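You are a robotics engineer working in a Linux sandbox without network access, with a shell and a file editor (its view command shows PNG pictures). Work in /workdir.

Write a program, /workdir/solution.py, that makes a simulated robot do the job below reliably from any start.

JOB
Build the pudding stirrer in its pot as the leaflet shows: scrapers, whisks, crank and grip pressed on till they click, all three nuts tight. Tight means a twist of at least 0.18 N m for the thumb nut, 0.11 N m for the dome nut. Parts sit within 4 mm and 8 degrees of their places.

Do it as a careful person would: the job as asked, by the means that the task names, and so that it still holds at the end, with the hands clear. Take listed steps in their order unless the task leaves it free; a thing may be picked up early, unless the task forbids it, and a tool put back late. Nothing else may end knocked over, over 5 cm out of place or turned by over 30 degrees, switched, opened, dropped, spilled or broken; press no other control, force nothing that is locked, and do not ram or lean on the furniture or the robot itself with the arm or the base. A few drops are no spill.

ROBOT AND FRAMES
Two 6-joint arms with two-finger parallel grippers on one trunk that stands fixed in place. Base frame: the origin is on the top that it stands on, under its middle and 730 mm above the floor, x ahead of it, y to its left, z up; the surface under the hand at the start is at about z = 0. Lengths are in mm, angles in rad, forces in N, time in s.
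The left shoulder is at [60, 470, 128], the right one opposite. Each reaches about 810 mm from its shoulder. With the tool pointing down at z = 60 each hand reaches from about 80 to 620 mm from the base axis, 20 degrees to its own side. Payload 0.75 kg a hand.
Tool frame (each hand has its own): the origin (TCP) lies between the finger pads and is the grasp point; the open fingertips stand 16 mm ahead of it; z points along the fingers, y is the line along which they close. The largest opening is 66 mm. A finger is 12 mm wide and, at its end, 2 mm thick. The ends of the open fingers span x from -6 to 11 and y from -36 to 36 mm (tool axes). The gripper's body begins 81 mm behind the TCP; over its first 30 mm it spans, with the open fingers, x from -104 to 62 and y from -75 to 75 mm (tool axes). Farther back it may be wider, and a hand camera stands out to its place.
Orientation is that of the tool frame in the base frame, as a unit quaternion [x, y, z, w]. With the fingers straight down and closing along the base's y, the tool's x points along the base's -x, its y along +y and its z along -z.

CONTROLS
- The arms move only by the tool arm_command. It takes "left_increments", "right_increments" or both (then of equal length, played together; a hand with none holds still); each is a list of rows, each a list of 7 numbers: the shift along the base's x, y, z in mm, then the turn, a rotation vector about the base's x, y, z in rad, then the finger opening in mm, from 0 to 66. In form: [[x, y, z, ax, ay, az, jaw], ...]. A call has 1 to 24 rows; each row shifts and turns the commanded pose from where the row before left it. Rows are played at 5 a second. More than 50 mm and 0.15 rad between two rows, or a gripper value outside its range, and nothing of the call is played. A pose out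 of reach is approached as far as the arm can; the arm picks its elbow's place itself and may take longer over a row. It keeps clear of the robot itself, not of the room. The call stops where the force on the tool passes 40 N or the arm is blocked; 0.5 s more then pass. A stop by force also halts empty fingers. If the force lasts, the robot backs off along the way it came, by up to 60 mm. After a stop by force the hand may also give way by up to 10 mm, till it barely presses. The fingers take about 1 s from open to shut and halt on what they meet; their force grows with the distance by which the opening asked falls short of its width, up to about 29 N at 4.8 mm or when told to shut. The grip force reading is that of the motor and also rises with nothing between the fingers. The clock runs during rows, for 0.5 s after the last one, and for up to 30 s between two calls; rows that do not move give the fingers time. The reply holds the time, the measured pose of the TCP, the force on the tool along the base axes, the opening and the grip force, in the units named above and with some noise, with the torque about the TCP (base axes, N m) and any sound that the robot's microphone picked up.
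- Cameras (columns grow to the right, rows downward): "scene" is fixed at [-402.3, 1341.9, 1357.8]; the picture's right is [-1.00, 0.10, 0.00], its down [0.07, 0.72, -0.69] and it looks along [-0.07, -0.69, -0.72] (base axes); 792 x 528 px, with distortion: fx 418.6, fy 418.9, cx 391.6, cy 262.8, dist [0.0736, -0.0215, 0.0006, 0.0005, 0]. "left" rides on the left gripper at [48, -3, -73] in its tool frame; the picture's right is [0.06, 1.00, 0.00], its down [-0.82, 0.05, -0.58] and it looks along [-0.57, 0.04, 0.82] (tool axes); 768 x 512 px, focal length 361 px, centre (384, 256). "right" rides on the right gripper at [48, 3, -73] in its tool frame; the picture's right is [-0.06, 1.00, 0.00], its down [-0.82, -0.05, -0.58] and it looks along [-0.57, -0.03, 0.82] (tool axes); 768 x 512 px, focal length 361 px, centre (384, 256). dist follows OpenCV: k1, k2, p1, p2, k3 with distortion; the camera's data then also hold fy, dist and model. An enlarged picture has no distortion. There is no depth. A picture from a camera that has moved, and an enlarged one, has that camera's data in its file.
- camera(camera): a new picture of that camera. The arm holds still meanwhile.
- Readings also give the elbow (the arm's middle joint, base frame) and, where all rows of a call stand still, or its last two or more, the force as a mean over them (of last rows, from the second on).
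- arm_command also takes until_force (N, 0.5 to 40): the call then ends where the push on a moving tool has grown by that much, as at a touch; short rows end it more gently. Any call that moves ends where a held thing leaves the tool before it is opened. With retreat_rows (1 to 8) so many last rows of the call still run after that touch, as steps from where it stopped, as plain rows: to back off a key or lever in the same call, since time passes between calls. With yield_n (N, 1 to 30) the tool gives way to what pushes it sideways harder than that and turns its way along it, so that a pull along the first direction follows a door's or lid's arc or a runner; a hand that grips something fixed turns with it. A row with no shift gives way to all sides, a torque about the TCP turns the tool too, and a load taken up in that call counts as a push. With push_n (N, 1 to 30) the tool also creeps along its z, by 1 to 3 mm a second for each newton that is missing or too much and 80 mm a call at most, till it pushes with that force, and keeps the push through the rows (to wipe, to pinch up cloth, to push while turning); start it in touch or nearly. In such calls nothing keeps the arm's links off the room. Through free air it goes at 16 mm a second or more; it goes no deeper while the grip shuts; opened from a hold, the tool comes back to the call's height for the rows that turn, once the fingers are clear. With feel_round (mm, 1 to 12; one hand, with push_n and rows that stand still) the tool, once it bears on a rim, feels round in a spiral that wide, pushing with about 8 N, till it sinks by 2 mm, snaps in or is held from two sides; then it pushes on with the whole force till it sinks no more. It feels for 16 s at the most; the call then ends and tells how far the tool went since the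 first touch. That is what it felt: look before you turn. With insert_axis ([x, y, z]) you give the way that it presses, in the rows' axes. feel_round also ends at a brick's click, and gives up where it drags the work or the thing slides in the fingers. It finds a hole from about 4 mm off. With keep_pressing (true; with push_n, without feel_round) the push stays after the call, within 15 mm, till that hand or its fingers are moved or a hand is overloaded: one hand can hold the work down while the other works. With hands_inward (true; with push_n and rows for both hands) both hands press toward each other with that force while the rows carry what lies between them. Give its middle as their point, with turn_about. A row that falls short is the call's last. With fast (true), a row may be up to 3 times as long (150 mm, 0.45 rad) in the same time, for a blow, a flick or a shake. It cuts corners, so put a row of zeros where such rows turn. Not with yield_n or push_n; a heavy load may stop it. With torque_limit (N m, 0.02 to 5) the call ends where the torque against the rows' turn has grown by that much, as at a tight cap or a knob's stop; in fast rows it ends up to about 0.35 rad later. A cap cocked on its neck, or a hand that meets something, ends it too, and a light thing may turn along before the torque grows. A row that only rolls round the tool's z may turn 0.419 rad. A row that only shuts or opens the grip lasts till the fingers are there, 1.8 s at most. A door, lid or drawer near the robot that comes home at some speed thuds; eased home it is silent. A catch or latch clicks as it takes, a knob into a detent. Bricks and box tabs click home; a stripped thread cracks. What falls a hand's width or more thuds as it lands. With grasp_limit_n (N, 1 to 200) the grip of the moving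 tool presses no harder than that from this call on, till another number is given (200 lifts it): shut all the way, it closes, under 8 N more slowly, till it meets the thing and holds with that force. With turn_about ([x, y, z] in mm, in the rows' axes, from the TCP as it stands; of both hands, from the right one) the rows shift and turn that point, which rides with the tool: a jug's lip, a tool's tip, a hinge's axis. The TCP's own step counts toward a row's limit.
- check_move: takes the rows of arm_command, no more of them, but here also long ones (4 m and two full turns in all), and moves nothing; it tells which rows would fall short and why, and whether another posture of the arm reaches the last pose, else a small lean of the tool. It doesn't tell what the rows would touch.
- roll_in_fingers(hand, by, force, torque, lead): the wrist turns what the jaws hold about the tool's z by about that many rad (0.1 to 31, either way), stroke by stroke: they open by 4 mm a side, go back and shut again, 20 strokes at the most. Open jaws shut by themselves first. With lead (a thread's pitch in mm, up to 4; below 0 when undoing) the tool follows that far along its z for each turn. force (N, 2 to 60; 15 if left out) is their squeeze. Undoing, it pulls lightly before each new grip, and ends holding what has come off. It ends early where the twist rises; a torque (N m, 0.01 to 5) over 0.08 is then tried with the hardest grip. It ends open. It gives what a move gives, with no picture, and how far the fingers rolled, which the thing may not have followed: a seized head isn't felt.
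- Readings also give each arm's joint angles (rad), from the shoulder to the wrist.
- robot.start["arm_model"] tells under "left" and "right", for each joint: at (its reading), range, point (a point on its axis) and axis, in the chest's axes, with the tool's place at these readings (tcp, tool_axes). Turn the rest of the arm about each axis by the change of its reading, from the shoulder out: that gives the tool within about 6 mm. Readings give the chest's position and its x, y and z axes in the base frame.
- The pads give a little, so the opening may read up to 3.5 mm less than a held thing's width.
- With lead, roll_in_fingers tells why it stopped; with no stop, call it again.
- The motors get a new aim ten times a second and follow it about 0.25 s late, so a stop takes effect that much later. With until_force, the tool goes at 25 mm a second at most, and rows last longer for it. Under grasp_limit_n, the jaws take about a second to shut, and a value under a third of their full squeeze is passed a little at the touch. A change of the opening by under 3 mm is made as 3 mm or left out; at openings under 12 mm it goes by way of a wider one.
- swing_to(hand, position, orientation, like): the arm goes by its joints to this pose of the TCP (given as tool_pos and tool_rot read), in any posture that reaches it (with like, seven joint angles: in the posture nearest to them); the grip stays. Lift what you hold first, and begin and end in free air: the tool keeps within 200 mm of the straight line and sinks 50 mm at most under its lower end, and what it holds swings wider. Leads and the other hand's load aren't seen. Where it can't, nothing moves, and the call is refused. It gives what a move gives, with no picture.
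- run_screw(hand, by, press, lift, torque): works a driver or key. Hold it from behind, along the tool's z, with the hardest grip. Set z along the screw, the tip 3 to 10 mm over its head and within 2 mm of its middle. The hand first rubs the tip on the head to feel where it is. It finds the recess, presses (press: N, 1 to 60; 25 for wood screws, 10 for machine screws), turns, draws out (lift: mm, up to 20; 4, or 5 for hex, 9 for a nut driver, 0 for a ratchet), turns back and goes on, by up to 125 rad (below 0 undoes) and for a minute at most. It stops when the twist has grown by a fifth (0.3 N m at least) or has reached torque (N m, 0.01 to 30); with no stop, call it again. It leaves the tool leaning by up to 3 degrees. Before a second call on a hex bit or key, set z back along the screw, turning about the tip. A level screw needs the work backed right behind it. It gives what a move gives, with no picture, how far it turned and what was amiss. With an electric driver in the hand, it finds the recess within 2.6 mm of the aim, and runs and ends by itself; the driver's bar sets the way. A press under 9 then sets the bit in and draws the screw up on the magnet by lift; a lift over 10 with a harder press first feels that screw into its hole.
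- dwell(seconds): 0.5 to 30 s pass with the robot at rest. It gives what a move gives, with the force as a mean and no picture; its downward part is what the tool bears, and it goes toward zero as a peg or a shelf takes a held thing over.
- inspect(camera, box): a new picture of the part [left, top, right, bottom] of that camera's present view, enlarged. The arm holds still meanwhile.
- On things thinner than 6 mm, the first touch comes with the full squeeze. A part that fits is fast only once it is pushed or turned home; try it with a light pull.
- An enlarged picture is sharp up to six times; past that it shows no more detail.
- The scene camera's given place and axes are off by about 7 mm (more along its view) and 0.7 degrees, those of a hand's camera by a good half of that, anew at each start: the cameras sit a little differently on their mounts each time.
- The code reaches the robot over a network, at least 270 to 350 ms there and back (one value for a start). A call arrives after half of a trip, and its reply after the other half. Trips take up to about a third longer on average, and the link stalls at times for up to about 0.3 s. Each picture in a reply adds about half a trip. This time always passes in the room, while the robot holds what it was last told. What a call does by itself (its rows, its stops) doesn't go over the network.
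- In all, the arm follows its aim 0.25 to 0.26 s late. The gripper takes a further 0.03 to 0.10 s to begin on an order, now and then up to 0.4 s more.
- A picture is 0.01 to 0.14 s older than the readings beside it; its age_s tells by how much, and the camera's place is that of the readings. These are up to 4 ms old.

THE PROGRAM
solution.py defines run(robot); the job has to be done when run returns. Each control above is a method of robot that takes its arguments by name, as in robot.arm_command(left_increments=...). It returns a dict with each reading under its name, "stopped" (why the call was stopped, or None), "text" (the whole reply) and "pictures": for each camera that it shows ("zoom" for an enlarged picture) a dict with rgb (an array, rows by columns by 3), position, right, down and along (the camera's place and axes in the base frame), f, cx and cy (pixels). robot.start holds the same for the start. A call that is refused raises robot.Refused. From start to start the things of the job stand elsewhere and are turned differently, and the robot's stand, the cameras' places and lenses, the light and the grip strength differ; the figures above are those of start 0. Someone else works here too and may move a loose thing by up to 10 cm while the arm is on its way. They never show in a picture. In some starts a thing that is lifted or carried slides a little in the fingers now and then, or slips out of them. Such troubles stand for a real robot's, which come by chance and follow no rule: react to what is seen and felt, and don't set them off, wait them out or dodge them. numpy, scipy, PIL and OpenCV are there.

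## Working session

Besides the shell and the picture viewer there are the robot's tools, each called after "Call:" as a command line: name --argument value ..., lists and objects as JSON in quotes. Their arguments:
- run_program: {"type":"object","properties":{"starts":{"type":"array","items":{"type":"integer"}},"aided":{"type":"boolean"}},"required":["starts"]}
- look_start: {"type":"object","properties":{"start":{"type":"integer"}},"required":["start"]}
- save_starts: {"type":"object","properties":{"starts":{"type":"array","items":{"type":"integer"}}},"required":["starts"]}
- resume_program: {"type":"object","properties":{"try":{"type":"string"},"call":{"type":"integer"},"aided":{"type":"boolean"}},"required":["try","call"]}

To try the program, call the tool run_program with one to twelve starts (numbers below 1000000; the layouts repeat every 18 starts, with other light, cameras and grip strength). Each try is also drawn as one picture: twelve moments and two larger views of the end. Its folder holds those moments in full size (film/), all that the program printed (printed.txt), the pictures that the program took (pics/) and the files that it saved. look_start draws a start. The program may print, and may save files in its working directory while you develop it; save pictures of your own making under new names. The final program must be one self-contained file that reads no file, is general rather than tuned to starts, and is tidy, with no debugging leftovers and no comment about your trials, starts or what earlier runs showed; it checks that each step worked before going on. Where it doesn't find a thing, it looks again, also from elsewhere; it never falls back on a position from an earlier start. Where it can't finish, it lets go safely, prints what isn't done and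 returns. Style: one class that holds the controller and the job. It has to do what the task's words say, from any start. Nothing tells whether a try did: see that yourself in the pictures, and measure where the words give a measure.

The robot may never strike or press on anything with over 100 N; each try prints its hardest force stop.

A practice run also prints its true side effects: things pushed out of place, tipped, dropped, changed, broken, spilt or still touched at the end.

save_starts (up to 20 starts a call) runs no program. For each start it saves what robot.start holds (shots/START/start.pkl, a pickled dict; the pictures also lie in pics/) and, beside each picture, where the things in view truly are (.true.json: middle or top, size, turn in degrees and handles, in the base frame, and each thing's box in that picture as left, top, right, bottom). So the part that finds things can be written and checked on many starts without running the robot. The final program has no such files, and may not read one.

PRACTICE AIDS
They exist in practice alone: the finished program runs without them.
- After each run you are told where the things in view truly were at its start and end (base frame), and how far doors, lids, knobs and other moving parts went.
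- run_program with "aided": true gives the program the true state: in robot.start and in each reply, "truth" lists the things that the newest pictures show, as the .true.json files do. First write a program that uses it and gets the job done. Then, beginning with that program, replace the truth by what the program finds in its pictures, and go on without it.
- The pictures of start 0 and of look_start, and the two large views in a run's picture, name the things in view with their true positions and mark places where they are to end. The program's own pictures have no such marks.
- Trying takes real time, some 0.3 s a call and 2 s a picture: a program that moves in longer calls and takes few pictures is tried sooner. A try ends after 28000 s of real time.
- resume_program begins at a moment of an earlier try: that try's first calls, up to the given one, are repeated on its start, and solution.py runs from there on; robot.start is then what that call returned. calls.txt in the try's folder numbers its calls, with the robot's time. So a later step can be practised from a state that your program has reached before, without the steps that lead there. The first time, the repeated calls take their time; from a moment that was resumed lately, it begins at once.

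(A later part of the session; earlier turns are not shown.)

```bash
cd /workdir && ls -la . src dev && cat build.py
```

```text
.:
total 108
drwxr-xr-x  8 agent agent  4096 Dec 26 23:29 .
drwxr-xr-x 22 root  root   4096 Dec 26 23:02 ..
-rw-r--r--  1 agent agent   872 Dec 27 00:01 build.py
drwxr-xr-x  2 agent agent  4096 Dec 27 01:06 dev
drwxr-xr-x  3 agent agent  4096 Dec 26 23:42 pics
drwxr-xr-x 34 agent agent  4096 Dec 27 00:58 runs
drwxr-xr-x 20 agent agent  4096 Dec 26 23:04 shots
-rw-r--r--  1 agent agent   349 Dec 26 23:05 showtrue.py
-rw-r--r--  1 agent agent 62372 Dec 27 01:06 solution.py
drwxr-xr-x  2 agent agent  4096 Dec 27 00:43 src
drwxr-xr-x  3 agent agent  4096 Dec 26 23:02 start0

dev:
total 296
drwxr-xr-x 2 agent agent  4096 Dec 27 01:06 .
drwxr-xr-x 8 agent agent  4096 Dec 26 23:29 ..
-rw-r--r-- 1 agent agent  2224 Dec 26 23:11 base.py
-rw-r--r-- 1 agent agent  6772 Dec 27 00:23 devlog.py
-rw-r--r-- 1 agent agent  1347 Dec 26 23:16 kin.py
-rw-r--r-- 1 agent agent  2546 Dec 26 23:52 m1.py
-rw-r--r-- 1 agent agent   719 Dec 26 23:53 m2.py
-rw-r--r-- 1 agent agent  2580 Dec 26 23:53 m3.py
-rw-r--r-- 1 agent agent  1733 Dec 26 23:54 m4.py
-rw-r--r-- 1 agent agent 24905 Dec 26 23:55 m5.pkl
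-rw-r--r-- 1 agent agent  1917 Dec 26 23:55 m5.py
-rw-r--r-- 1 agent agent  2463 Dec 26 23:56 m6.py
-rw-r--r-- 1 agent agent  3385 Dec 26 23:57 meas.py
-rw-r--r-- 1 agent agent  1042 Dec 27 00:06 off.py
-rw-r--r-- 1 agent agent   803 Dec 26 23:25 plot.py
-rw-r--r-- 1 agent agent  2625 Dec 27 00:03 r1.py
-rw-r--r-- 1 agent agent  1244 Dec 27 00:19 r2.py
-rw-r--r-- 1 agent agent   741 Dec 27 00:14 r3.py
-rw-r--r-- 1 agent agent  2024 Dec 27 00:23 r4.py
-rw-r--r-- 1 agent agent  1979 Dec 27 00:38 r5.py
-rw-r--r-- 1 agent agent  1272 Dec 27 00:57 r6.py
-rw-r--r-- 1 agent agent   845 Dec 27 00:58 r7.py
-rw-r--r-- 1 agent agent  4357 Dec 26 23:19 sfm.py
-rw-r--r-- 1 agent agent 62372 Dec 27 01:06 sol.py
-rw-r--r-- 1 agent agent   180 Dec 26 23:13 t1.py
-rw-r--r-- 1 agent agent   231 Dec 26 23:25 t10.py
-rw-r--r-- 1 agent agent  1068 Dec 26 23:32 t11.py
-rw-r--r-- 1 agent agent   845 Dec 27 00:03 t12.py
-rw-r--r-- 1 agent agent   376 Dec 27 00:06 t13.py
-rw-r--r-- 1 agent agent   568 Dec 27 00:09 t14.py
-rw-r--r-- 1 agent agent  1186 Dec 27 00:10 t15.py
-rw-r--r-- 1 agent agent   324 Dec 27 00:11 t16.py
-rw-r--r-- 1 agent agent  1014 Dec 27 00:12 t17.py
-rw-r--r-- 1 agent agent  1656 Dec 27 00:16 t18.py
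-rw-r--r-- 1 agent agent   964 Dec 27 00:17 t19.py
-rw-r--r-- 1 agent agent  1346 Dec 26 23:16 t2.py
-rw-r--r-- 1 agent agent   904 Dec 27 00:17 t20.py
-rw-r--r-- 1 agent agent  1175 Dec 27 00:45 t21.py
-rw-r--r-- 1 agent agent   383 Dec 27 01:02 t22.py
-rw-r--r-- 1 agent agent  1108 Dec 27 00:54 t23.py
-rw-r--r-- 1 agent agent  1723 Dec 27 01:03 t24.py
-rw-r--r-- 1 agent agent  1083 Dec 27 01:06 t25.py
-rw-r--r-- 1 agent agent  2381 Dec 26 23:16 t3.py
-rw-r--r-- 1 agent agent   247 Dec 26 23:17 t4.py
-rw-r--r-- 1 agent agent  1447 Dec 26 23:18 t5.py
-rw-r--r-- 1 agent agent   425 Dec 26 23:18 t5x.py
-rw-r--r-- 1 agent agent  1638 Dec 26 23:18 t6.py
-rw-r--r-- 1 agent agent  2089 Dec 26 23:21 t7.py
-rw-r--r-- 1 agent agent   385 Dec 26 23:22 t8.py
-rw-r--r-- 1 agent agent  1516 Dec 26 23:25 t9.py
-rw-r--r-- 1 agent agent  3059 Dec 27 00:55 tools.py

src:
total 88
drwxr-xr-x 2 agent agent  4096 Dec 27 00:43 .
drwxr-xr-x 8 agent agent  4096 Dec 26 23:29 ..
-rw-r--r-- 1 agent agent  6164 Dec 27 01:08 00_geometry.py
-rw-r--r-- 1 agent agent  5608 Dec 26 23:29 10_calibration.py
-rw-r--r-- 1 agent agent  5832 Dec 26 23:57 20_shapes.py
-rw-r--r-- 1 agent agent  7104 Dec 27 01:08 25_parts.py
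-rw-r--r-- 1 agent agent  5428 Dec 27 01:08 30_fitting.py
-rw-r--r-- 1 agent agent 12177 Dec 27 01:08 50_controller.py
-rw-r--r-- 1 agent agent  6967 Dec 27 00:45 55_travel.py
-rw-r--r-- 1 agent agent 10632 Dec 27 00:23 65_handling.py
-rw-r--r-- 1 agent agent  3843 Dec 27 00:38 70_assembly.py
-rw-r--r-- 1 agent agent    82 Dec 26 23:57 90_job.py
"""usage: build.py [dev script ...] [ck=runs/NNN_startS/ck_name.pkl] -> solution.py (src/*.py, then dev scripts appended)"""
import glob,sys,base64,zlib,re,os
s=''.join(open(f).read() for f in sorted(glob.glob('/workdir/src/*.py')))
open('/workdir/dev/sol.py','w').write(s)
if len(sys.argv)>1:
    s+='\n\n'+open('/workdir/dev/devlog.py').read(); blob=None; n0=0
    for f in sys.argv[1:]:
        if f.startswith('ck='):
            f=f[3:]; blob=base64.b64encode(zlib.compress(open(f,'rb').read())).decode()
            name=os.path.basename(f)[3:-4]
            n0=int(re.findall(r'CHECKPOINT %s call (\d+)'%re.escape(name),open(os.path.dirname(f)+'/out.txt').read())[-1]); print('resume',os.path.dirname(f),'call',n0)
        else: s+='\n\n'+open(f).read()
    s+=f'\nBLOB={blob!r}\nN0={n0}\n'
compile(s,'solution.py','exec')
open('/workdir/solution.py','w').write(s)
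```

```bash
cd /workdir && cat src/00_geometry.py src/10_calibration.py src/20_shapes.py
```

```text
"""Builds the pudding stirrer in its pot with two soft arms and their hand cameras.

The arms are first calibrated against the printed leaflet. Parts are then found and
measured by fitting their outlines to pictures, stood upright where they lie otherwise,
and fitted in the leaflet's order. Every step is checked before the next one begins.
Lengths are in mm, angles in rad; a pose is a 4 x 4 matrix in the base frame.
"""
import re
from functools import lru_cache
from itertools import combinations, product
from types import SimpleNamespace

import cv2
import numpy as np
from scipy import ndimage
from scipy.optimize import least_squares
from scipy.spatial.transform import Rotation

# ---------------------------------------------------------------- poses

X, Y, Z = np.eye(3)


def pose(position=(0, 0, 0), rotation=None):
    matrix = np.eye(4)
    matrix[:3, 3] = position
    if rotation is not None:
        matrix[:3, :3] = rotation
    return matrix


def shift(x=0.0, y=0.0, z=0.0):
    return pose((x, y, z))


def turn(vector):
    """The pose that turns about the origin by a rotation vector."""
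    return pose(rotation=cv2.Rodrigues(np.asarray(vector, float))[0])


def nudge(step):
    """The pose for three shifts followed by three turns."""
    return pose(step[:3], cv2.Rodrigues(np.asarray(step[3:], float))[0])


def inverse(matrix):
    rotation = matrix[:3, :3].T
    return pose(-rotation @ matrix[:3, 3], rotation)


def apply(matrix, points):
    return np.asarray(points, float) @ matrix[:3, :3].T + matrix[:3, 3]


def rotation_between(first, second):
    """The rotation vector, in base axes, that leads from one pose to the other."""
    return Rotation.from_matrix(second[:3, :3] @ first[:3, :3].T).as_rotvec()


def norm(vectors):
    return np.linalg.norm(vectors, axis=-1)


def unit(vectors):
    vectors = np.asarray(vectors, float)
    return vectors / np.maximum(norm(vectors), 1e-9)[..., None]


def wrap(angle, period=2 * np.pi):
    return (angle + period / 2) % period - period / 2


def heading(vector):
    return np.arctan2(vector[1], vector[0])


def angle_between(first, second):
    return np.arccos(np.clip(unit(first) @ unit(second), -1, 1))


def swing(first, second):
    """The least turn that takes one direction into another."""
    return turn(unit(np.cross(first, second)) * angle_between(first, second))


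def about(point, motion):
    """A turn about a point instead of the origin."""
    return pose(point) @ motion @ pose(-np.asarray(point))


def level(angle):
    """The level unit vector with this heading."""
    return np.array([np.cos(angle), np.sin(angle), 0.0])


def tool_pose(position, yaw, lean=0.0):
    """A tool that points down, its camera looking toward yaw; lean lifts the fingers that way."""
    return pose(position) @ turn(yaw * Z) @ turn((np.pi - lean) * Y)


# ---------------------------------------------------------------- arms

HANDS = ("left", "right")
OTHER = {"left": "right", "right": "left"}
ELBOW_SET, UPPER_ARM, FOREARM, HAND_LENGTH = 59.55, 300.0, 300.0, 199.8
JOINT_LOW = np.array([-2.9, -1.7, 0.45, -2.8, 0.25, -2.93])
JOINT_HIGH = np.array([2.9, 1.14, 2.75, 2.8, 2.1, 2.93])
FRICTION_BAND = np.array([2.5, 12.0, 6.0, 2.5, 3.0, 2.5]) / 1000
PITCH_JOINTS = np.array([0, 1, 1, 0, 1, 0])
STROKE = np.array([8, 14, 18, -14, -24, 14]) / 1000
JOINT_STEP = np.array([0.08, 0.07, 0.09, 0.14, 0.14, 0.14])
OPEN = 66.0
PICTURE, FOCAL = np.array([768, 512]), 361.4


def chain(side, joints):
    """The tool's pose from the shoulder, and each joint's point and axis."""
    links = ((0, 0, 0), (0, 0, 0), (ELBOW_SET, 0, UPPER_ARM), (0, 0, FOREARM), (0, 0, 0), (0, 0, 0))
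    axes = (-side * Z, Y, Y, -side * Z, Y, -side * Z)
    frame, lines = np.eye(4), []
    for link, axis, angle in zip(links, axes, joints):
        frame = frame @ nudge((*link, *axis * angle))
        lines.append((frame[:3, 3], frame[:3, :3] @ axis))
    return frame @ shift(z=HAND_LENGTH), np.array(lines)


def jacobian(side, joints, point=None):
    """How a point that rides on the tool shifts, and how the tool turns, with each joint."""
    tool, lines = chain(side, joints)
    point = tool[:3, 3] if point is None else apply(tool, point)
    return np.vstack([np.cross(lines[:, 1], point - lines[:, 0]).T, lines[:, 1].T])


def solve_chain(side, tool):
    """The elbow-up joint angles for a tool pose from the shoulder; None beyond reach."""
    wrist = tool[:3, 3] - HAND_LENGTH * tool[:3, 2]
    reach, upper, bend = norm(wrist), np.hypot(ELBOW_SET, UPPER_ARM), np.arctan2(ELBOW_SET, UPPER_ARM)
    cosine = (reach ** 2 - upper ** 2 - FOREARM ** 2) / (2 * upper * FOREARM)
    if abs(cosine) > 1:
        return None
    elbow = np.arccos(cosine)
    shoulder = (np.arctan2(norm(wrist[:2]), wrist[2]) - bend
                - np.arctan2(FOREARM * np.sin(elbow), upper + FOREARM * cosine))
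    waist = heading(wrist)
    rest = (turn(waist * Z) @ turn((shoulder + elbow + bend) * Y))[:3, :3].T @ tool[:3, :3]
    return np.array([-side * waist, shoulder, elbow + bend, -side * heading(rest[:, 2]),
                     np.arccos(np.clip(rest[2, 2], -1, 1)), -side * np.arctan2(rest[2, 1], -rest[2, 0])])


def true_tool(arm, joints):
    """Where the tool really is when the motors read these angles."""
    return arm.base @ chain(arm.side, joints + arm.offset)[0]


def read_tool(arm, joints):
    """Where the robot takes the tool to be when the motors read these angles."""
    return arm.shoulder @ chain(arm.side, joints)[0]


def joints_for(arm, tool):
    """The motor angles that really put the tool at a pose; None outside the joints' ranges."""
    joints = solve_chain(arm.side, inverse(arm.base) @ tool)
    if joints is None:
        return None
    both = np.array([joints, joints - arm.offset])
    return both[1] if (both > JOINT_LOW).all() and (both < JOINT_HIGH).all() else None


def strain(joints):
    """How awkward a posture is: it grows near full stretch and near the joints' limits."""
    near = np.minimum(joints - JOINT_LOW, JOINT_HIGH - joints)
    return (np.maximum(1 - near / (0.5, 0.3, 0.55, 0.6, 0.15, 0.7), 0) ** 2).sum() * 3 + 0.05 * abs(joints[5])


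# ---------------------------------------------------------------- pictures

def lens(view):
    return np.array([[view.f, 0, view.centre[0]], [0, view.f, view.centre[1]], [0, 0, 1]])


def project(view, points):
    """Pixels of base-frame points."""
    local = apply(inverse(view.pose), points)
    return view.f * local[..., :2] / np.maximum(local[..., 2:], 1.0) + view.centre


def rays(view, pixels):
    """Base-frame directions through pixels."""
    flat = (np.asarray(pixels, float) - view.centre) / view.f
    return unit(np.concatenate([flat, np.ones_like(flat[..., :1])], -1) @ view.pose[:3, :3].T)


def onto_level(view, pixels, height):
    """Where the rays through pixels meet a level plane."""
    along, origin = rays(view, pixels), view.pose[:3, 3]
    return origin + along * ((height - origin[2]) / np.minimum(along[..., 2], -1e-3))[..., None]


def plane_to_pixels(view, plane):
    """The homography from a plane's x and y to a picture."""
    return lens(view) @ (inverse(view.pose) @ plane)[:3, [0, 1, 3]]


# ---------------------------------------------------------------- calibration on the leaflet

def print_features(view, plane=None):
    """Features of a picture, taken from a square-on view of the plane where one is given."""
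    grey = cv2.cvtColor(view.rgb, cv2.COLOR_RGB2GRAY)
    to_pixels = np.eye(3)
    if plane is not None:
        to_pixels = plane_to_pixels(view, plane) @ np.array([[0.7, 0, -280], [0, 0.7, -210], [0, 0, 1]])
        grey = cv2.warpPerspective(grey, to_pixels, (800, 600), flags=cv2.INTER_CUBIC | cv2.WARP_INVERSE_MAP)
    grey = cv2.convertScaleAbs(grey, alpha=200 / max(np.percentile(grey, 95), 20))
    keys, descriptors = cv2.SIFT_create(1000, contrastThreshold=0.02,
                                        enable_precise_upscale=True).detectAndCompute(grey, None)
    spots = np.array([key.pt for key in keys]).reshape(-1, 2)
    pixels = np.c_[spots, np.ones(len(spots))] @ to_pixels.T
    return SimpleNamespace(spots=spots, pixels=pixels[:, :2] / pixels[:, 2:], descriptors=descriptors)


def match_print(first, second, most=60):
    """Pixel pairs that show the same spots of one flat print in two pictures."""
    none = np.zeros((0, 2)), np.zeros((0, 2))
    if min(len(first.spots), len(second.spots)) < 30:
        return none
    matches = cv2.BFMatcher().knnMatch(first.descriptors, second.descriptors, k=2)
    a, b = np.array([(best.queryIdx, best.trainIdx) for best, second_best in matches
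                     if best.distance < 0.7 * second_best.distance], int).reshape(-1, 2).T
    moved = norm(first.pixels[a] - second.pixels[b]) > 3
    a, b = a[moved], b[moved]
    agree = cv2.findHomography(first.spots[a], second.spots[b], cv2.RANSAC, 1.2)[1] if len(a) >= 25 else None
    if agree is None or agree.sum() < 25:
        return none
    kept = np.random.default_rng(0).permutation(np.flatnonzero(agree))[:most]
    return first.pixels[a[kept]], second.pixels[b[kept]]


def locate_print(first, second):
    """The plane of the print that two pictures share, its z pointing away from them; or None."""
    a, b = match_print(print_features(first), print_features(second), 400)
    if len(a) < 40:
        return None
    cameras = [lens(view) @ inverse(view.pose)[:3] for view in (first, second)]
    points = cv2.triangulatePoints(*cameras, a.T, b.T)
    points = (points[:3] / points[3]).T
    middle = np.percentile(points, [5, 95], axis=0).mean(0)
    normal = np.linalg.svd(points - points.mean(0), full_matrices=False)[2][2]
    normal *= np.sign(normal @ (middle - first.pose[:3, 3]))
    across = unit(np.cross(normal, Z))
    return pose(middle, np.c_[across, np.cross(normal, across), normal])


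ARM_PRIOR = np.r_[np.radians([2, 1, 1, 4, 2, 2.5]), [3] * 3, np.radians([0.4] * 3), [2] * 3, np.radians([0.15] * 3)]


def adjusted(arm, errors):
    """An arm with errors of its joints, its camera's mount and its base put in."""
    return SimpleNamespace(side=arm.side, offset=errors[:6], mount=arm.given_mount @ nudge(errors[6:12]),
                           base=arm.shoulder @ nudge(errors[12:]))


def fit_arms(arms, views, pairs, plane):
    """The arms' errors that make all pictures agree on the print, and what misfit is left."""
    index = np.concatenate([np.tile([i, j], (len(a), 1)) for (i, j), (a, _) in pairs.items()])
    first, second = (np.concatenate([pair[k] for pair in pairs.values()]) for k in (0, 1))
    first = np.c_[first, np.ones(len(first))]
    scale = np.r_[ARM_PRIOR, ARM_PRIOR, 100, 0.3, 0.3]

    def misfit(guess):
        errors = guess * scale
        models = {hand: adjusted(arms[hand], part) for hand, part in zip(HANDS, errors[:-3].reshape(2, -1))}
        sheet = plane @ nudge((0, 0, *errors[-3:], 0))
        maps = np.array([lens(view) @ (inverse(true_tool(models[view.hand], view.joints) @ models[view.hand].mount)
                                       @ sheet)[:3, [0, 1, 3]] for view in views])
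        on_sheet = np.einsum("nij,nj->ni", np.linalg.inv(maps)[index[:, 0]], first)
        seen = np.einsum("nij,nj->ni", maps[index[:, 1]], on_sheet)
        return seen[:, :2] / seen[:, 2:] - second

    guess, weight = np.zeros(len(scale)), np.full(len(first), 0.1)
    for tolerance in (8.0, 2.0, 0.8, 0.6):
        guess = least_squares(lambda g: np.r_[(misfit(g) * weight[:, None]).ravel(), g], guess,
                              method="lm", x_scale=1.0, xtol=1e-3, ftol=1e-3).x
        left = norm(misfit(guess))
        weight = 0.7 / np.sqrt(1 + (left / tolerance) ** 2)
    return dict(zip(HANDS, (guess * scale)[:-3].reshape(2, -1))), np.median(left)


# ---------------------------------------------------------------- shapes

def circle(radius, height, at=(0, 0), count=None):
    angles = np.linspace(0, 2 * np.pi, count or int(np.clip(4 * radius, 16, 96)), endpoint=False)
    return np.c_[at[0] + radius * np.cos(angles), at[1] + radius * np.sin(angles), np.full(len(angles), height)]


def oblong(length, width, height, corner=0.0, at=(0, 0)):
    """The outline of a level rectangle, with rounded corners where a radius is given."""
    arc = np.linspace(0, np.pi / 2, 5) if corner else [0.0]
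    return np.array([np.array([at[0] + x * (length / 2 - corner), at[1] + y * (width / 2 - corner), height])
                     + corner * level(angle + quarter * np.pi / 2)
                     for quarter, (x, y) in enumerate(((1, 1), (-1, 1), (-1, -1), (1, -1))) for angle in arc])


def solid(*rings, drawn=True):
    """A convex solid from level outlines, lowest first: its planes, and its edges with their two faces."""
    rings = np.array(rings, float)
    following = np.roll(rings, -1, 1)
    sides = unit(np.cross((following - rings)[:-1] + (following - rings)[1:], rings[1:] - rings[:-1]))
    faces = np.concatenate([np.broadcast_to(-Z, sides[:1].shape), sides, np.broadcast_to(Z, sides[:1].shape)])
    edges = np.concatenate([np.stack([rings, following, faces[:-1], faces[1:]], 2),
                            np.stack([rings[:-1], rings[1:], np.roll(sides, 1, 1), sides], 2)]).reshape(-1, 4, 3)
    normals = np.vstack([-Z, Z, sides.reshape(-1, 3)])
    planes = np.c_[normals, (normals @ rings.reshape(-1, 3).T).max(1)]
    return SimpleNamespace(planes=[planes], edges=edges if drawn else edges[:0], corners=rings.reshape(-1, 3))


def lathe(*profile, at=(0, 0), drawn=True):
    """A round solid from pairs of radius and height."""
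    count = len(circle(max(radius for radius, _ in profile), 0))
    return solid(*[circle(radius, height, at, count) for radius, height in profile], drawn=drawn)


def block(length, width, low, high, corner=0.0, at=(0, 0), bevel=0.0, drawn=True):
    """A box; with a bevel, its upper and lower edges are rounded."""
    steps = [(bevel * (1 - np.sin(angle)), bevel * (1 - np.cos(angle))) for angle in np.linspace(0, np.pi / 2, 5)]
    steps = steps if bevel else [(0, 0)]
    levels = [(inset, low + rise) for inset, rise in steps] + [(inset, high - rise) for inset, rise in steps[::-1]]
    return solid(*[oblong(length - 2 * inset, width - 2 * inset, height, corner and max(corner - inset, 0.05), at)
                   for inset, height in levels], drawn=drawn)


def mark(outline, normal):
    """A closed line on a face, such as the mouth of a hole."""
    outline = np.array(outline, float)
    normals = np.broadcast_to(normal, outline.shape)
    return SimpleNamespace(planes=[], corners=outline,
                           edges=np.stack([outline, np.roll(outline, -1, 0), normals, normals], 1))


def shape(*pieces, spacing=1.5):
    """Solids and marks joined into one body, with points spread along all edges."""
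    edges = np.concatenate([piece.edges for piece in pieces])
    lengths = norm(edges[:, 1] - edges[:, 0])
    counts = np.maximum(np.round(lengths / spacing), 1).astype(int)
    owner = np.repeat(np.arange(len(edges)), counts)
    share = (np.arange(len(owner)) - (np.cumsum(counts) - counts)[owner] + 0.5) / counts[owner]
    start, end, normals = edges[owner, 0], edges[owner, 1], edges[owner, 2:]
    bend = (normals[:, 0] * normals[:, 1]).sum(1)
    planes = [planes for piece in pieces for planes in piece.planes]
    corners = np.vstack([piece.corners for piece in pieces])
    middle, points = (corners.min(0) + corners.max(0)) / 2, start + share[:, None] * (end - start)
    hull = points[np.unique(np.round(points / (2 * spacing)), axis=0, return_index=True)[1]]
    return SimpleNamespace(points=points, tangents=unit(end - start), normals=normals, hull=hull,
                           low=corners.min(0), high=corners.max(0),
                           lengths=(lengths / counts)[owner], sharp=(bend < 0.89) | (bend > 1 - 1e-9),
                           planes=np.vstack(planes), firsts=np.cumsum([0] + [len(each) for each in planes[:-1]]),
                           corners=corners, middle=middle, radius=norm(corners - middle).max(),
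                           edges=edges, owner=owner, share=share)


def depth_inside(body, points):
    """How deep points, given in the body's own frame, lie inside it; below 0 they are outside."""
    beyond = points @ body.planes[:, :3].T - body.planes[:, 3]
    return -np.maximum.reduceat(beyond, body.firsts, 1).min(1)


def hidden_by(body, points, eye):
    """Which points the body hides from an eye; all in the body's own frame."""
    normals = body.planes[:, :3].astype(np.float32).T
    beyond = points.astype(np.float32) @ normals - (body.planes[:, 3] - 0.05).astype(np.float32)
    slope = (eye - points).astype(np.float32) @ normals
    crossing = -beyond / np.where(np.abs(slope) < 1e-6, np.float32(1e-6), slope)
    enters = np.maximum.reduceat(np.where(slope <= -1e-6, crossing, 0), body.firsts, 1)
    leaves = np.minimum.reduceat(np.where(slope > -1e-6, crossing, 1), body.firsts, 1)
    return (np.maximum(enters, 0) < np.minimum(leaves, 1)).any(1)


def clearance(body, place, others, enough=30.0):
    """About how far a placed body keeps from other placed bodies; below 0 they overlap."""
    least = enough
    for other, there in others:
        for first, second, into in ((body, other, inverse(there) @ place), (other, body, inverse(place) @ there)):
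            points = apply(into, first.hull)
            points = points[((points > second.low - least - 1) & (points < second.high + least + 1)).all(1)]
            if len(points):
                least = min(least, -depth_inside(second, points).max())
    return least
```

```bash
cd /workdir && cat src/25_parts.py src/30_fitting.py
```

```text
# ---------------------------------------------------------------- the parts, each in its own frame
# The origin lies under the middle of the part's hole or axis, and z is up as it is fitted.

RIM, STUD, TANG, PIN, CRANK_PIN, KNOB = 80.0, 103.5, 60.0, 46.0, 59.0, 47.5
ENDS = (1, -1)


def peg(radius, low, high, at=(0, 0), chamfer=1.0):
    return lathe((radius, low), (radius, high - chamfer), (radius - chamfer, high), at=at)


def segment(radius, chord, height):
    angles = np.linspace(np.arcsin(chord / radius), np.pi - np.arcsin(chord / radius), 13)
    return np.c_[radius * np.cos(angles), radius * np.sin(angles), np.full(13, height)]


def pot_pieces():
    yield from (mark(circle(radius, height), Z) for radius, height in ((81.5, RIM), (84.6, RIM), (85.5, 78.7)))
    for first, second in zip(circle(1, 0, count=24), np.roll(circle(1, 0, count=24), -1, 0)):
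        stave = np.array([82.5 * first, 84.5 * first, 84.5 * second, 82.5 * second])
        yield solid(stave, stave + 79.5 * Z, drawn=False)
    for end in ENDS:
        yield block(40, 39.5, 75.5, RIM, at=(102 * end, 0))
        yield block(13.4, 47, 68.5, 79.8, 3, (128.7 * end, 0), 2.9)
        yield peg(3, RIM, 103, (STUD * end, 0))


def paddle_pieces():
    yield from (block(153.4, 14, 0, 5), block(14, 153.4, 0, 5), peg(4.9, 70.5, 110.3, chamfer=0.6), peg(4, 110, 122.3))
    yield lathe((7.95, 5), (7.95, 66.5), (7.2, 69), (5.5, 70.5))
    for end in ENDS:
        yield block(14, 3.8, 5, 27, at=(TANG * end, 0))
        yield peg(2.95, 5, 23.5, (0, PIN * end))


WHISK_ENDS = (lathe((8, 0), (8.45, 0.5), (8.45, 20)), peg(7.5, 48, 62, chamfer=2))
BODIES = {
    "pot": shape(*pot_pieces(), spacing=2.5),
    "paddle": shape(*paddle_pieces(), spacing=2),
    "scraper": shape(block(29.8, 13.3, 0, 24, 2), block(29.8, 13.3, 24, 54.9, 2.05, bevel=2), block(34, 1.8, 2.5, 52.5),
                     mark(oblong(15, 4.8, 0), -Z)),
    "whisk": shape(*WHISK_ENDS, mark(circle(3.5, 20), Z), mark(circle(4.3, 0), -Z)),
    "bridge": shape(block(240, 32, 0, 12, 6), mark(circle(11.1, 12), Z),
                    *[mark(circle(4.3, 12, (STUD * end, 0)), Z) for end in ENDS], spacing=2),
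    "bush": shape(lathe((8.65, 0), (9.85, 1.2), (9.85, 11)), lathe((16, 11), (16, 20.6), (15.6, 21)),
                  mark(circle(5.55, 21), Z), mark(circle(5.55, 1), -Z)),
    "thumb nut": shape(lathe((13.3, 0), (13.3, 13.9)), mark(circle(3.3, 13.9), Z), mark(circle(3.3, 0), -Z)),
    "lid": shape(solid(segment(86.3, 18, 5.5), segment(86.3, 18, 7.4)), solid(segment(79, 19, 0), segment(79, 19, 5.5)),
                 lathe((8.3, 7.4), (8.3, 11.2), at=(0, KNOB)), peg(11, 11.2, 23.5, (0, KNOB), 2.1), spacing=2),
    "crank": shape(lathe((12, 0), (12, 13.3)), mark(circle(5.4, 13.3), Z), block(63, 16, 0, 7.8, 6.5, (36.5, 0), 0.8),
                   peg(4, 7.8, 33.9, (CRANK_PIN, 0), 1.2)),
    "dome nut": shape(lathe((12.8, 0), (12.8, 13), (11, 17), (7.5, 18.9), (3.5, 19.8), (0.3, 20)),
                      mark(circle(5.3, 0), -Z), mark(circle(4.3, 1), -Z)),
    "grip": shape(lathe((11, 0), (11, 27.2)), lathe((11, 27.2), (13.5, 33.5), (12, 40.8), (5.9, 43.8)),
                  mark(circle(5.3, 0), -Z)),
}


BULKS = dict(BODIES, whisk=shape(*WHISK_ENDS, lathe((8.5, 17), (15, 26), (17.4, 35), (15, 44), (8.5, 52))))

# width: between the pads, held from above. top, side, bottom: the height on the part that the pads' middle takes
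# when the fingers come from there. clear: how far over its seat it is carried. entry: how far over its seat it meets
# its peg or rim. symmetry: 0 for a round part.
KINDS = {name: SimpleNamespace(width=width, top=top, side=side, bottom=bottom, clear=clear, entry=entry, symmetry=symmetry)
         for name, width, top, side, bottom, clear, entry, symmetry in (
             ("pot", None, None, None, None, None, None, 2),
             ("paddle", 10, 85, None, None, 90, 77, 2),
             ("scraper", 13, 40, 13, 8, 78, 22, 2),
             ("whisk", 15, 57.5, 9, 8, 78, 18.5, 0),
             ("bridge", 32, 6.5, None, None, 58, 23, 2),
             ("bush", 32, 16.8, 16, 3.5, 62, 46, 0),
             ("thumb nut", 27, 7.5, 7, 6, 35, 11, 0),
             ("lid", 22, 16, None, None, 62, 12, 1),
             ("crank", 24, 7.5, None, None, 45, 25, 1),
             ("dome nut", 26, 7.5, 7, 4, 35, 12, 0),
             ("grip", 27, 33, 9, 6, 48, 26, 0))}


def holds(kind, way, pitch=0.0):
    """Tool poses on a part, in its frame, with the fingers coming from its top, side or bottom."""
    sizes = KINDS[kind]
    if getattr(sizes, way) is None:
        return []
    pad = (0, KNOB * (kind == "lid"), getattr(sizes, way))
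    if kind in ("scraper", "bridge", "crank"):
        yaws = np.array([0, np.pi]) + np.pi / 2 * (way == "side")
    else:
        yaws = np.arange(24) * np.pi / 12
    leans = {"top": [0], "side": [np.pi / 2, -np.pi / 2], "bottom": [np.pi]}[way]
    on_tool = PAD * (0, 0, 1) if way == "top" and kind.endswith("nut") else PAD
    return [tool_pose(pad, yaw, lean + pitch) @ pose(-on_tool) for yaw in yaws for lean in leans]


def turned(kind, seats):
    """Seats, each in all the turns that look alike for this kind of part."""
    count = KINDS[kind].symmetry or 16
    return [seat @ turn(2 * np.pi * k / count * Z) for seat in seats for k in range(count)]


def squared(kind, place):
    """A round part's pose, turned about its own axis till its x is level."""
    if KINDS[kind].symmetry:
        return place
    axis = place[:3, 2]
    across = unit(np.cross(Y, axis) if abs(axis[2]) > 0.995 else np.cross(Z, axis))
    return pose(place[:3, 3], np.c_[across, np.cross(axis, across), axis])


def span_between(kind, hold):
    """How wide a part is between the pads, given its pose on the tool."""
    points = apply(hold, BULKS[kind].points)
    near = (np.abs(points[:, 0] - PAD[0]) < 9) & (points[:, 2] < PAD[2] + 7) & (points[:, 2] > -15)
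    return 2 * np.abs(points[near, 1]).max() if near.any() else 0.0


# ---------------------------------------------------------------- the gripper, in the tool's frame

PAD, TIP = np.array([4.5, 0.0, 11.0]), np.array([5.5, 0.0, 16.0])
FINGER = ((-72, -20, 20, 7.5, 28), (-50, -28.5, 29.5, 6.9, 28), (-20, -16, 19, 3.8, 21), (0, -7, 13, 1.7, 10.5),
          (16, 0, 10, 0, 2))


@lru_cache(maxsize=None)
def fingers(opening):
    """The two fingers and their rail."""
    pair = [solid(*[oblong(x1 - x0, y1 - y0, z, at=((x0 + x1) / 2, end * (opening + y0 + y1) / 2))
                    for z, x0, x1, y0, y1 in FINGER]) for end in ENDS]
    return shape(*pair, block(42, 152, -102, -72))


HOUSING = shape(block(70, 152, -103, -90), block(42, 20, -93, -71, at=(41, 0)), block(80, 66, -235, -100, at=(-5, 0)),
                solid(oblong(76, 56, -137, at=(-75, 0)), oblong(76, 56, -112, at=(-75, 0)), oblong(14, 56, -92, at=(-99, 0))),
                spacing=3)
ROLLING_HAND = shape(lathe((56, -72), (56, -50), (22, 16)), lathe((84, -103), (84, -71)), lathe((118, -137), (118, -92)),
                     lathe((58, -235), (58, -137)), spacing=4)
ARM_LINK = shape(block(70, 80, -30, FOREARM), spacing=8)


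# ---------------------------------------------------------------- fitting shapes to pictures

def prepared(view):
    """The picture as smoothed log brightness, and the edge strength that stands out from its grain."""
    if not hasattr(view, "tones"):
        view.tones = cv2.GaussianBlur(np.log(view.rgb.astype(np.float32) + 20), (0, 0), 1.0)
        view.grain = max(3.0 * np.median(norm(np.diff(view.tones[::4], axis=1))), 0.02)
    return view.tones


def sample(image, pixels):
    pixels = pixels.astype(np.float32)
    return cv2.remap(image, pixels[..., 0], pixels[..., 1], cv2.INTER_LINEAR, borderMode=cv2.BORDER_REPLICATE)


def seen_edges(body, place, view, others=(), most=350):
    """The edge points of a placed body that a picture shows, with their pixels and normals there."""
    eye = view.pose[:3, 3]
    own_eye = apply(inverse(place), eye)
    facing = np.einsum("nkj,nj->nk", body.normals, own_eye - body.points) > 0
    chosen = np.flatnonzero((facing[:, 0] != facing[:, 1]) | (facing[:, 0] & body.sharp))
    pixels = project(view, apply(place, body.points[chosen]))
    chosen = chosen[((pixels > 3) & (pixels < np.array(view.rgb.shape[1::-1]) - 4)).all(1)]
    chosen = chosen[::len(chosen) // most + 1]
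    for other, there in ((body, place), *others, *view.fingers):
        back = inverse(there)
        chosen = chosen[~hidden_by(other, apply(back @ place, body.points[chosen]), apply(back, eye))]
    points = apply(place, body.points[chosen])
    pixels = project(view, points)
    along = project(view, points + 0.1 * body.tangents[chosen] @ place[:3, :3].T) - pixels
    scale = view.f / np.maximum(apply(inverse(view.pose), points)[:, 2], 1.0)
    return SimpleNamespace(points=points, pixels=pixels, normals=unit(along)[:, ::-1] * (1, -1), scale=scale,
                           weights=body.lengths[chosen] * norm(along) / (0.1 * scale), chosen=chosen)


def edge_candidates(view, edges, span):
    """Offsets and strengths of the picture's edges across each edge point."""
    steps = np.arange(-span, span + 1.0)
    across = edges.pixels[:, None] + steps[:, None] * edges.normals[:, None]
    aside = edges.normals[:, None, ::-1] * (2.0, -2.0)
    profile = sum(sample(prepared(view), across + side * aside) for side in (-1, 0, 1)) / 3
    slope = norm(profile[:, 2:] - profile[:, :-2]) / 2
    before, here, after = slope[:, :-2], slope[:, 1:-1], slope[:, 2:]
    peak = (here > before) & (here >= after)
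    offsets = steps[2:-2] + peak * 0.5 * (after - before) / np.maximum(2 * here - before - after, 1e-9)
    return offsets, peak * here ** 2 / (here ** 2 + view.grain ** 2)


def fit_shape(body, place, views, others=(), reach=3.0, play=(20, 20, 20, 0.5, 0.5, 0.5), axes=None):
    """Refine a pose on the pictures' edges; returns it with the share of edges that agree.

    play is how far the pose is expected to be off, along and about the given axes. Each
    picture may also slide a little, for what the calibration leaves over.
    """
    axes = np.eye(3) if axes is None else axes[:3, :3]
    stiffness = np.r_[1 / np.array(play, float) ** 2, np.full(2 * len(views), 1 / 0.25 ** 2)]
    total, score = np.zeros(len(stiffness)), 0.0
    for width in [reach / 1.8 ** k for k in range(9) if reach / 1.8 ** k > 0.3] + [0.22, 0.18]:
        middle, blocks = apply(place, body.middle), []
        for k, view in enumerate(views):
            edges = seen_edges(body, place, view, others)
            if len(edges.points) < 5:
                continue
            sight = edges.points - view.pose[:3, 3]
            normal = unit(np.cross(sight, edges.normals[:, ::-1] * (1, -1) @ view.pose[:3, :2].T))
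            normal *= np.sign((normal * (edges.normals @ view.pose[:3, :2].T)).sum(1))[:, None]
            per_mm = ((project(view, edges.points + 0.1 * normal) - edges.pixels) * edges.normals).sum(1) / 0.1
            spread = np.maximum(width, 0.9 / per_mm)
            offsets, strengths = edge_candidates(view, edges, int(np.median(per_mm * (2.5 * spread + 0.6))) + 3)
            rows = np.zeros((len(normal), len(total)))
            rows[:, :6] = np.c_[normal @ axes, np.cross(edges.points - middle, normal) @ axes]
            rows[:, 6 + 2 * k:8 + 2 * k] = edges.normals
            blocks.append((rows, offsets / per_mm[:, None], strengths, spread, edges.weights / edges.weights.sum()))
        if not blocks:
            return place, 0.0
        total_before, step = np.r_[total[:6], np.zeros(len(total) - 6)], np.r_[np.zeros(6), total[6:]]
        for _ in range(4):
            system, pull, scores = np.diag(stiffness), -stiffness * total_before, []
            for rows, offsets, strengths, spread, weights in blocks:
                likely = strengths * np.exp(-0.5 * ((offsets - (rows @ step)[:, None]) / spread[:, None]) ** 2)
                best = likely.argmax(1)[:, None]
                likely, offset = (np.take_along_axis(values, best, 1)[:, 0] for values in (likely, offsets))
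                weight = 40 * weights * likely / (likely + 0.25) / spread ** 2
                system, pull = system + rows.T @ (rows * weight[:, None]), pull + rows.T @ (weight * offset)
                scores.append(weights @ likely)
            step, score = np.linalg.solve(system, pull), np.sum(scores) / len(views)
        total = total_before + step
        place = pose(axes @ step[:3]) @ about(middle, turn(axes @ step[3:6])) @ place
    return place, score
```

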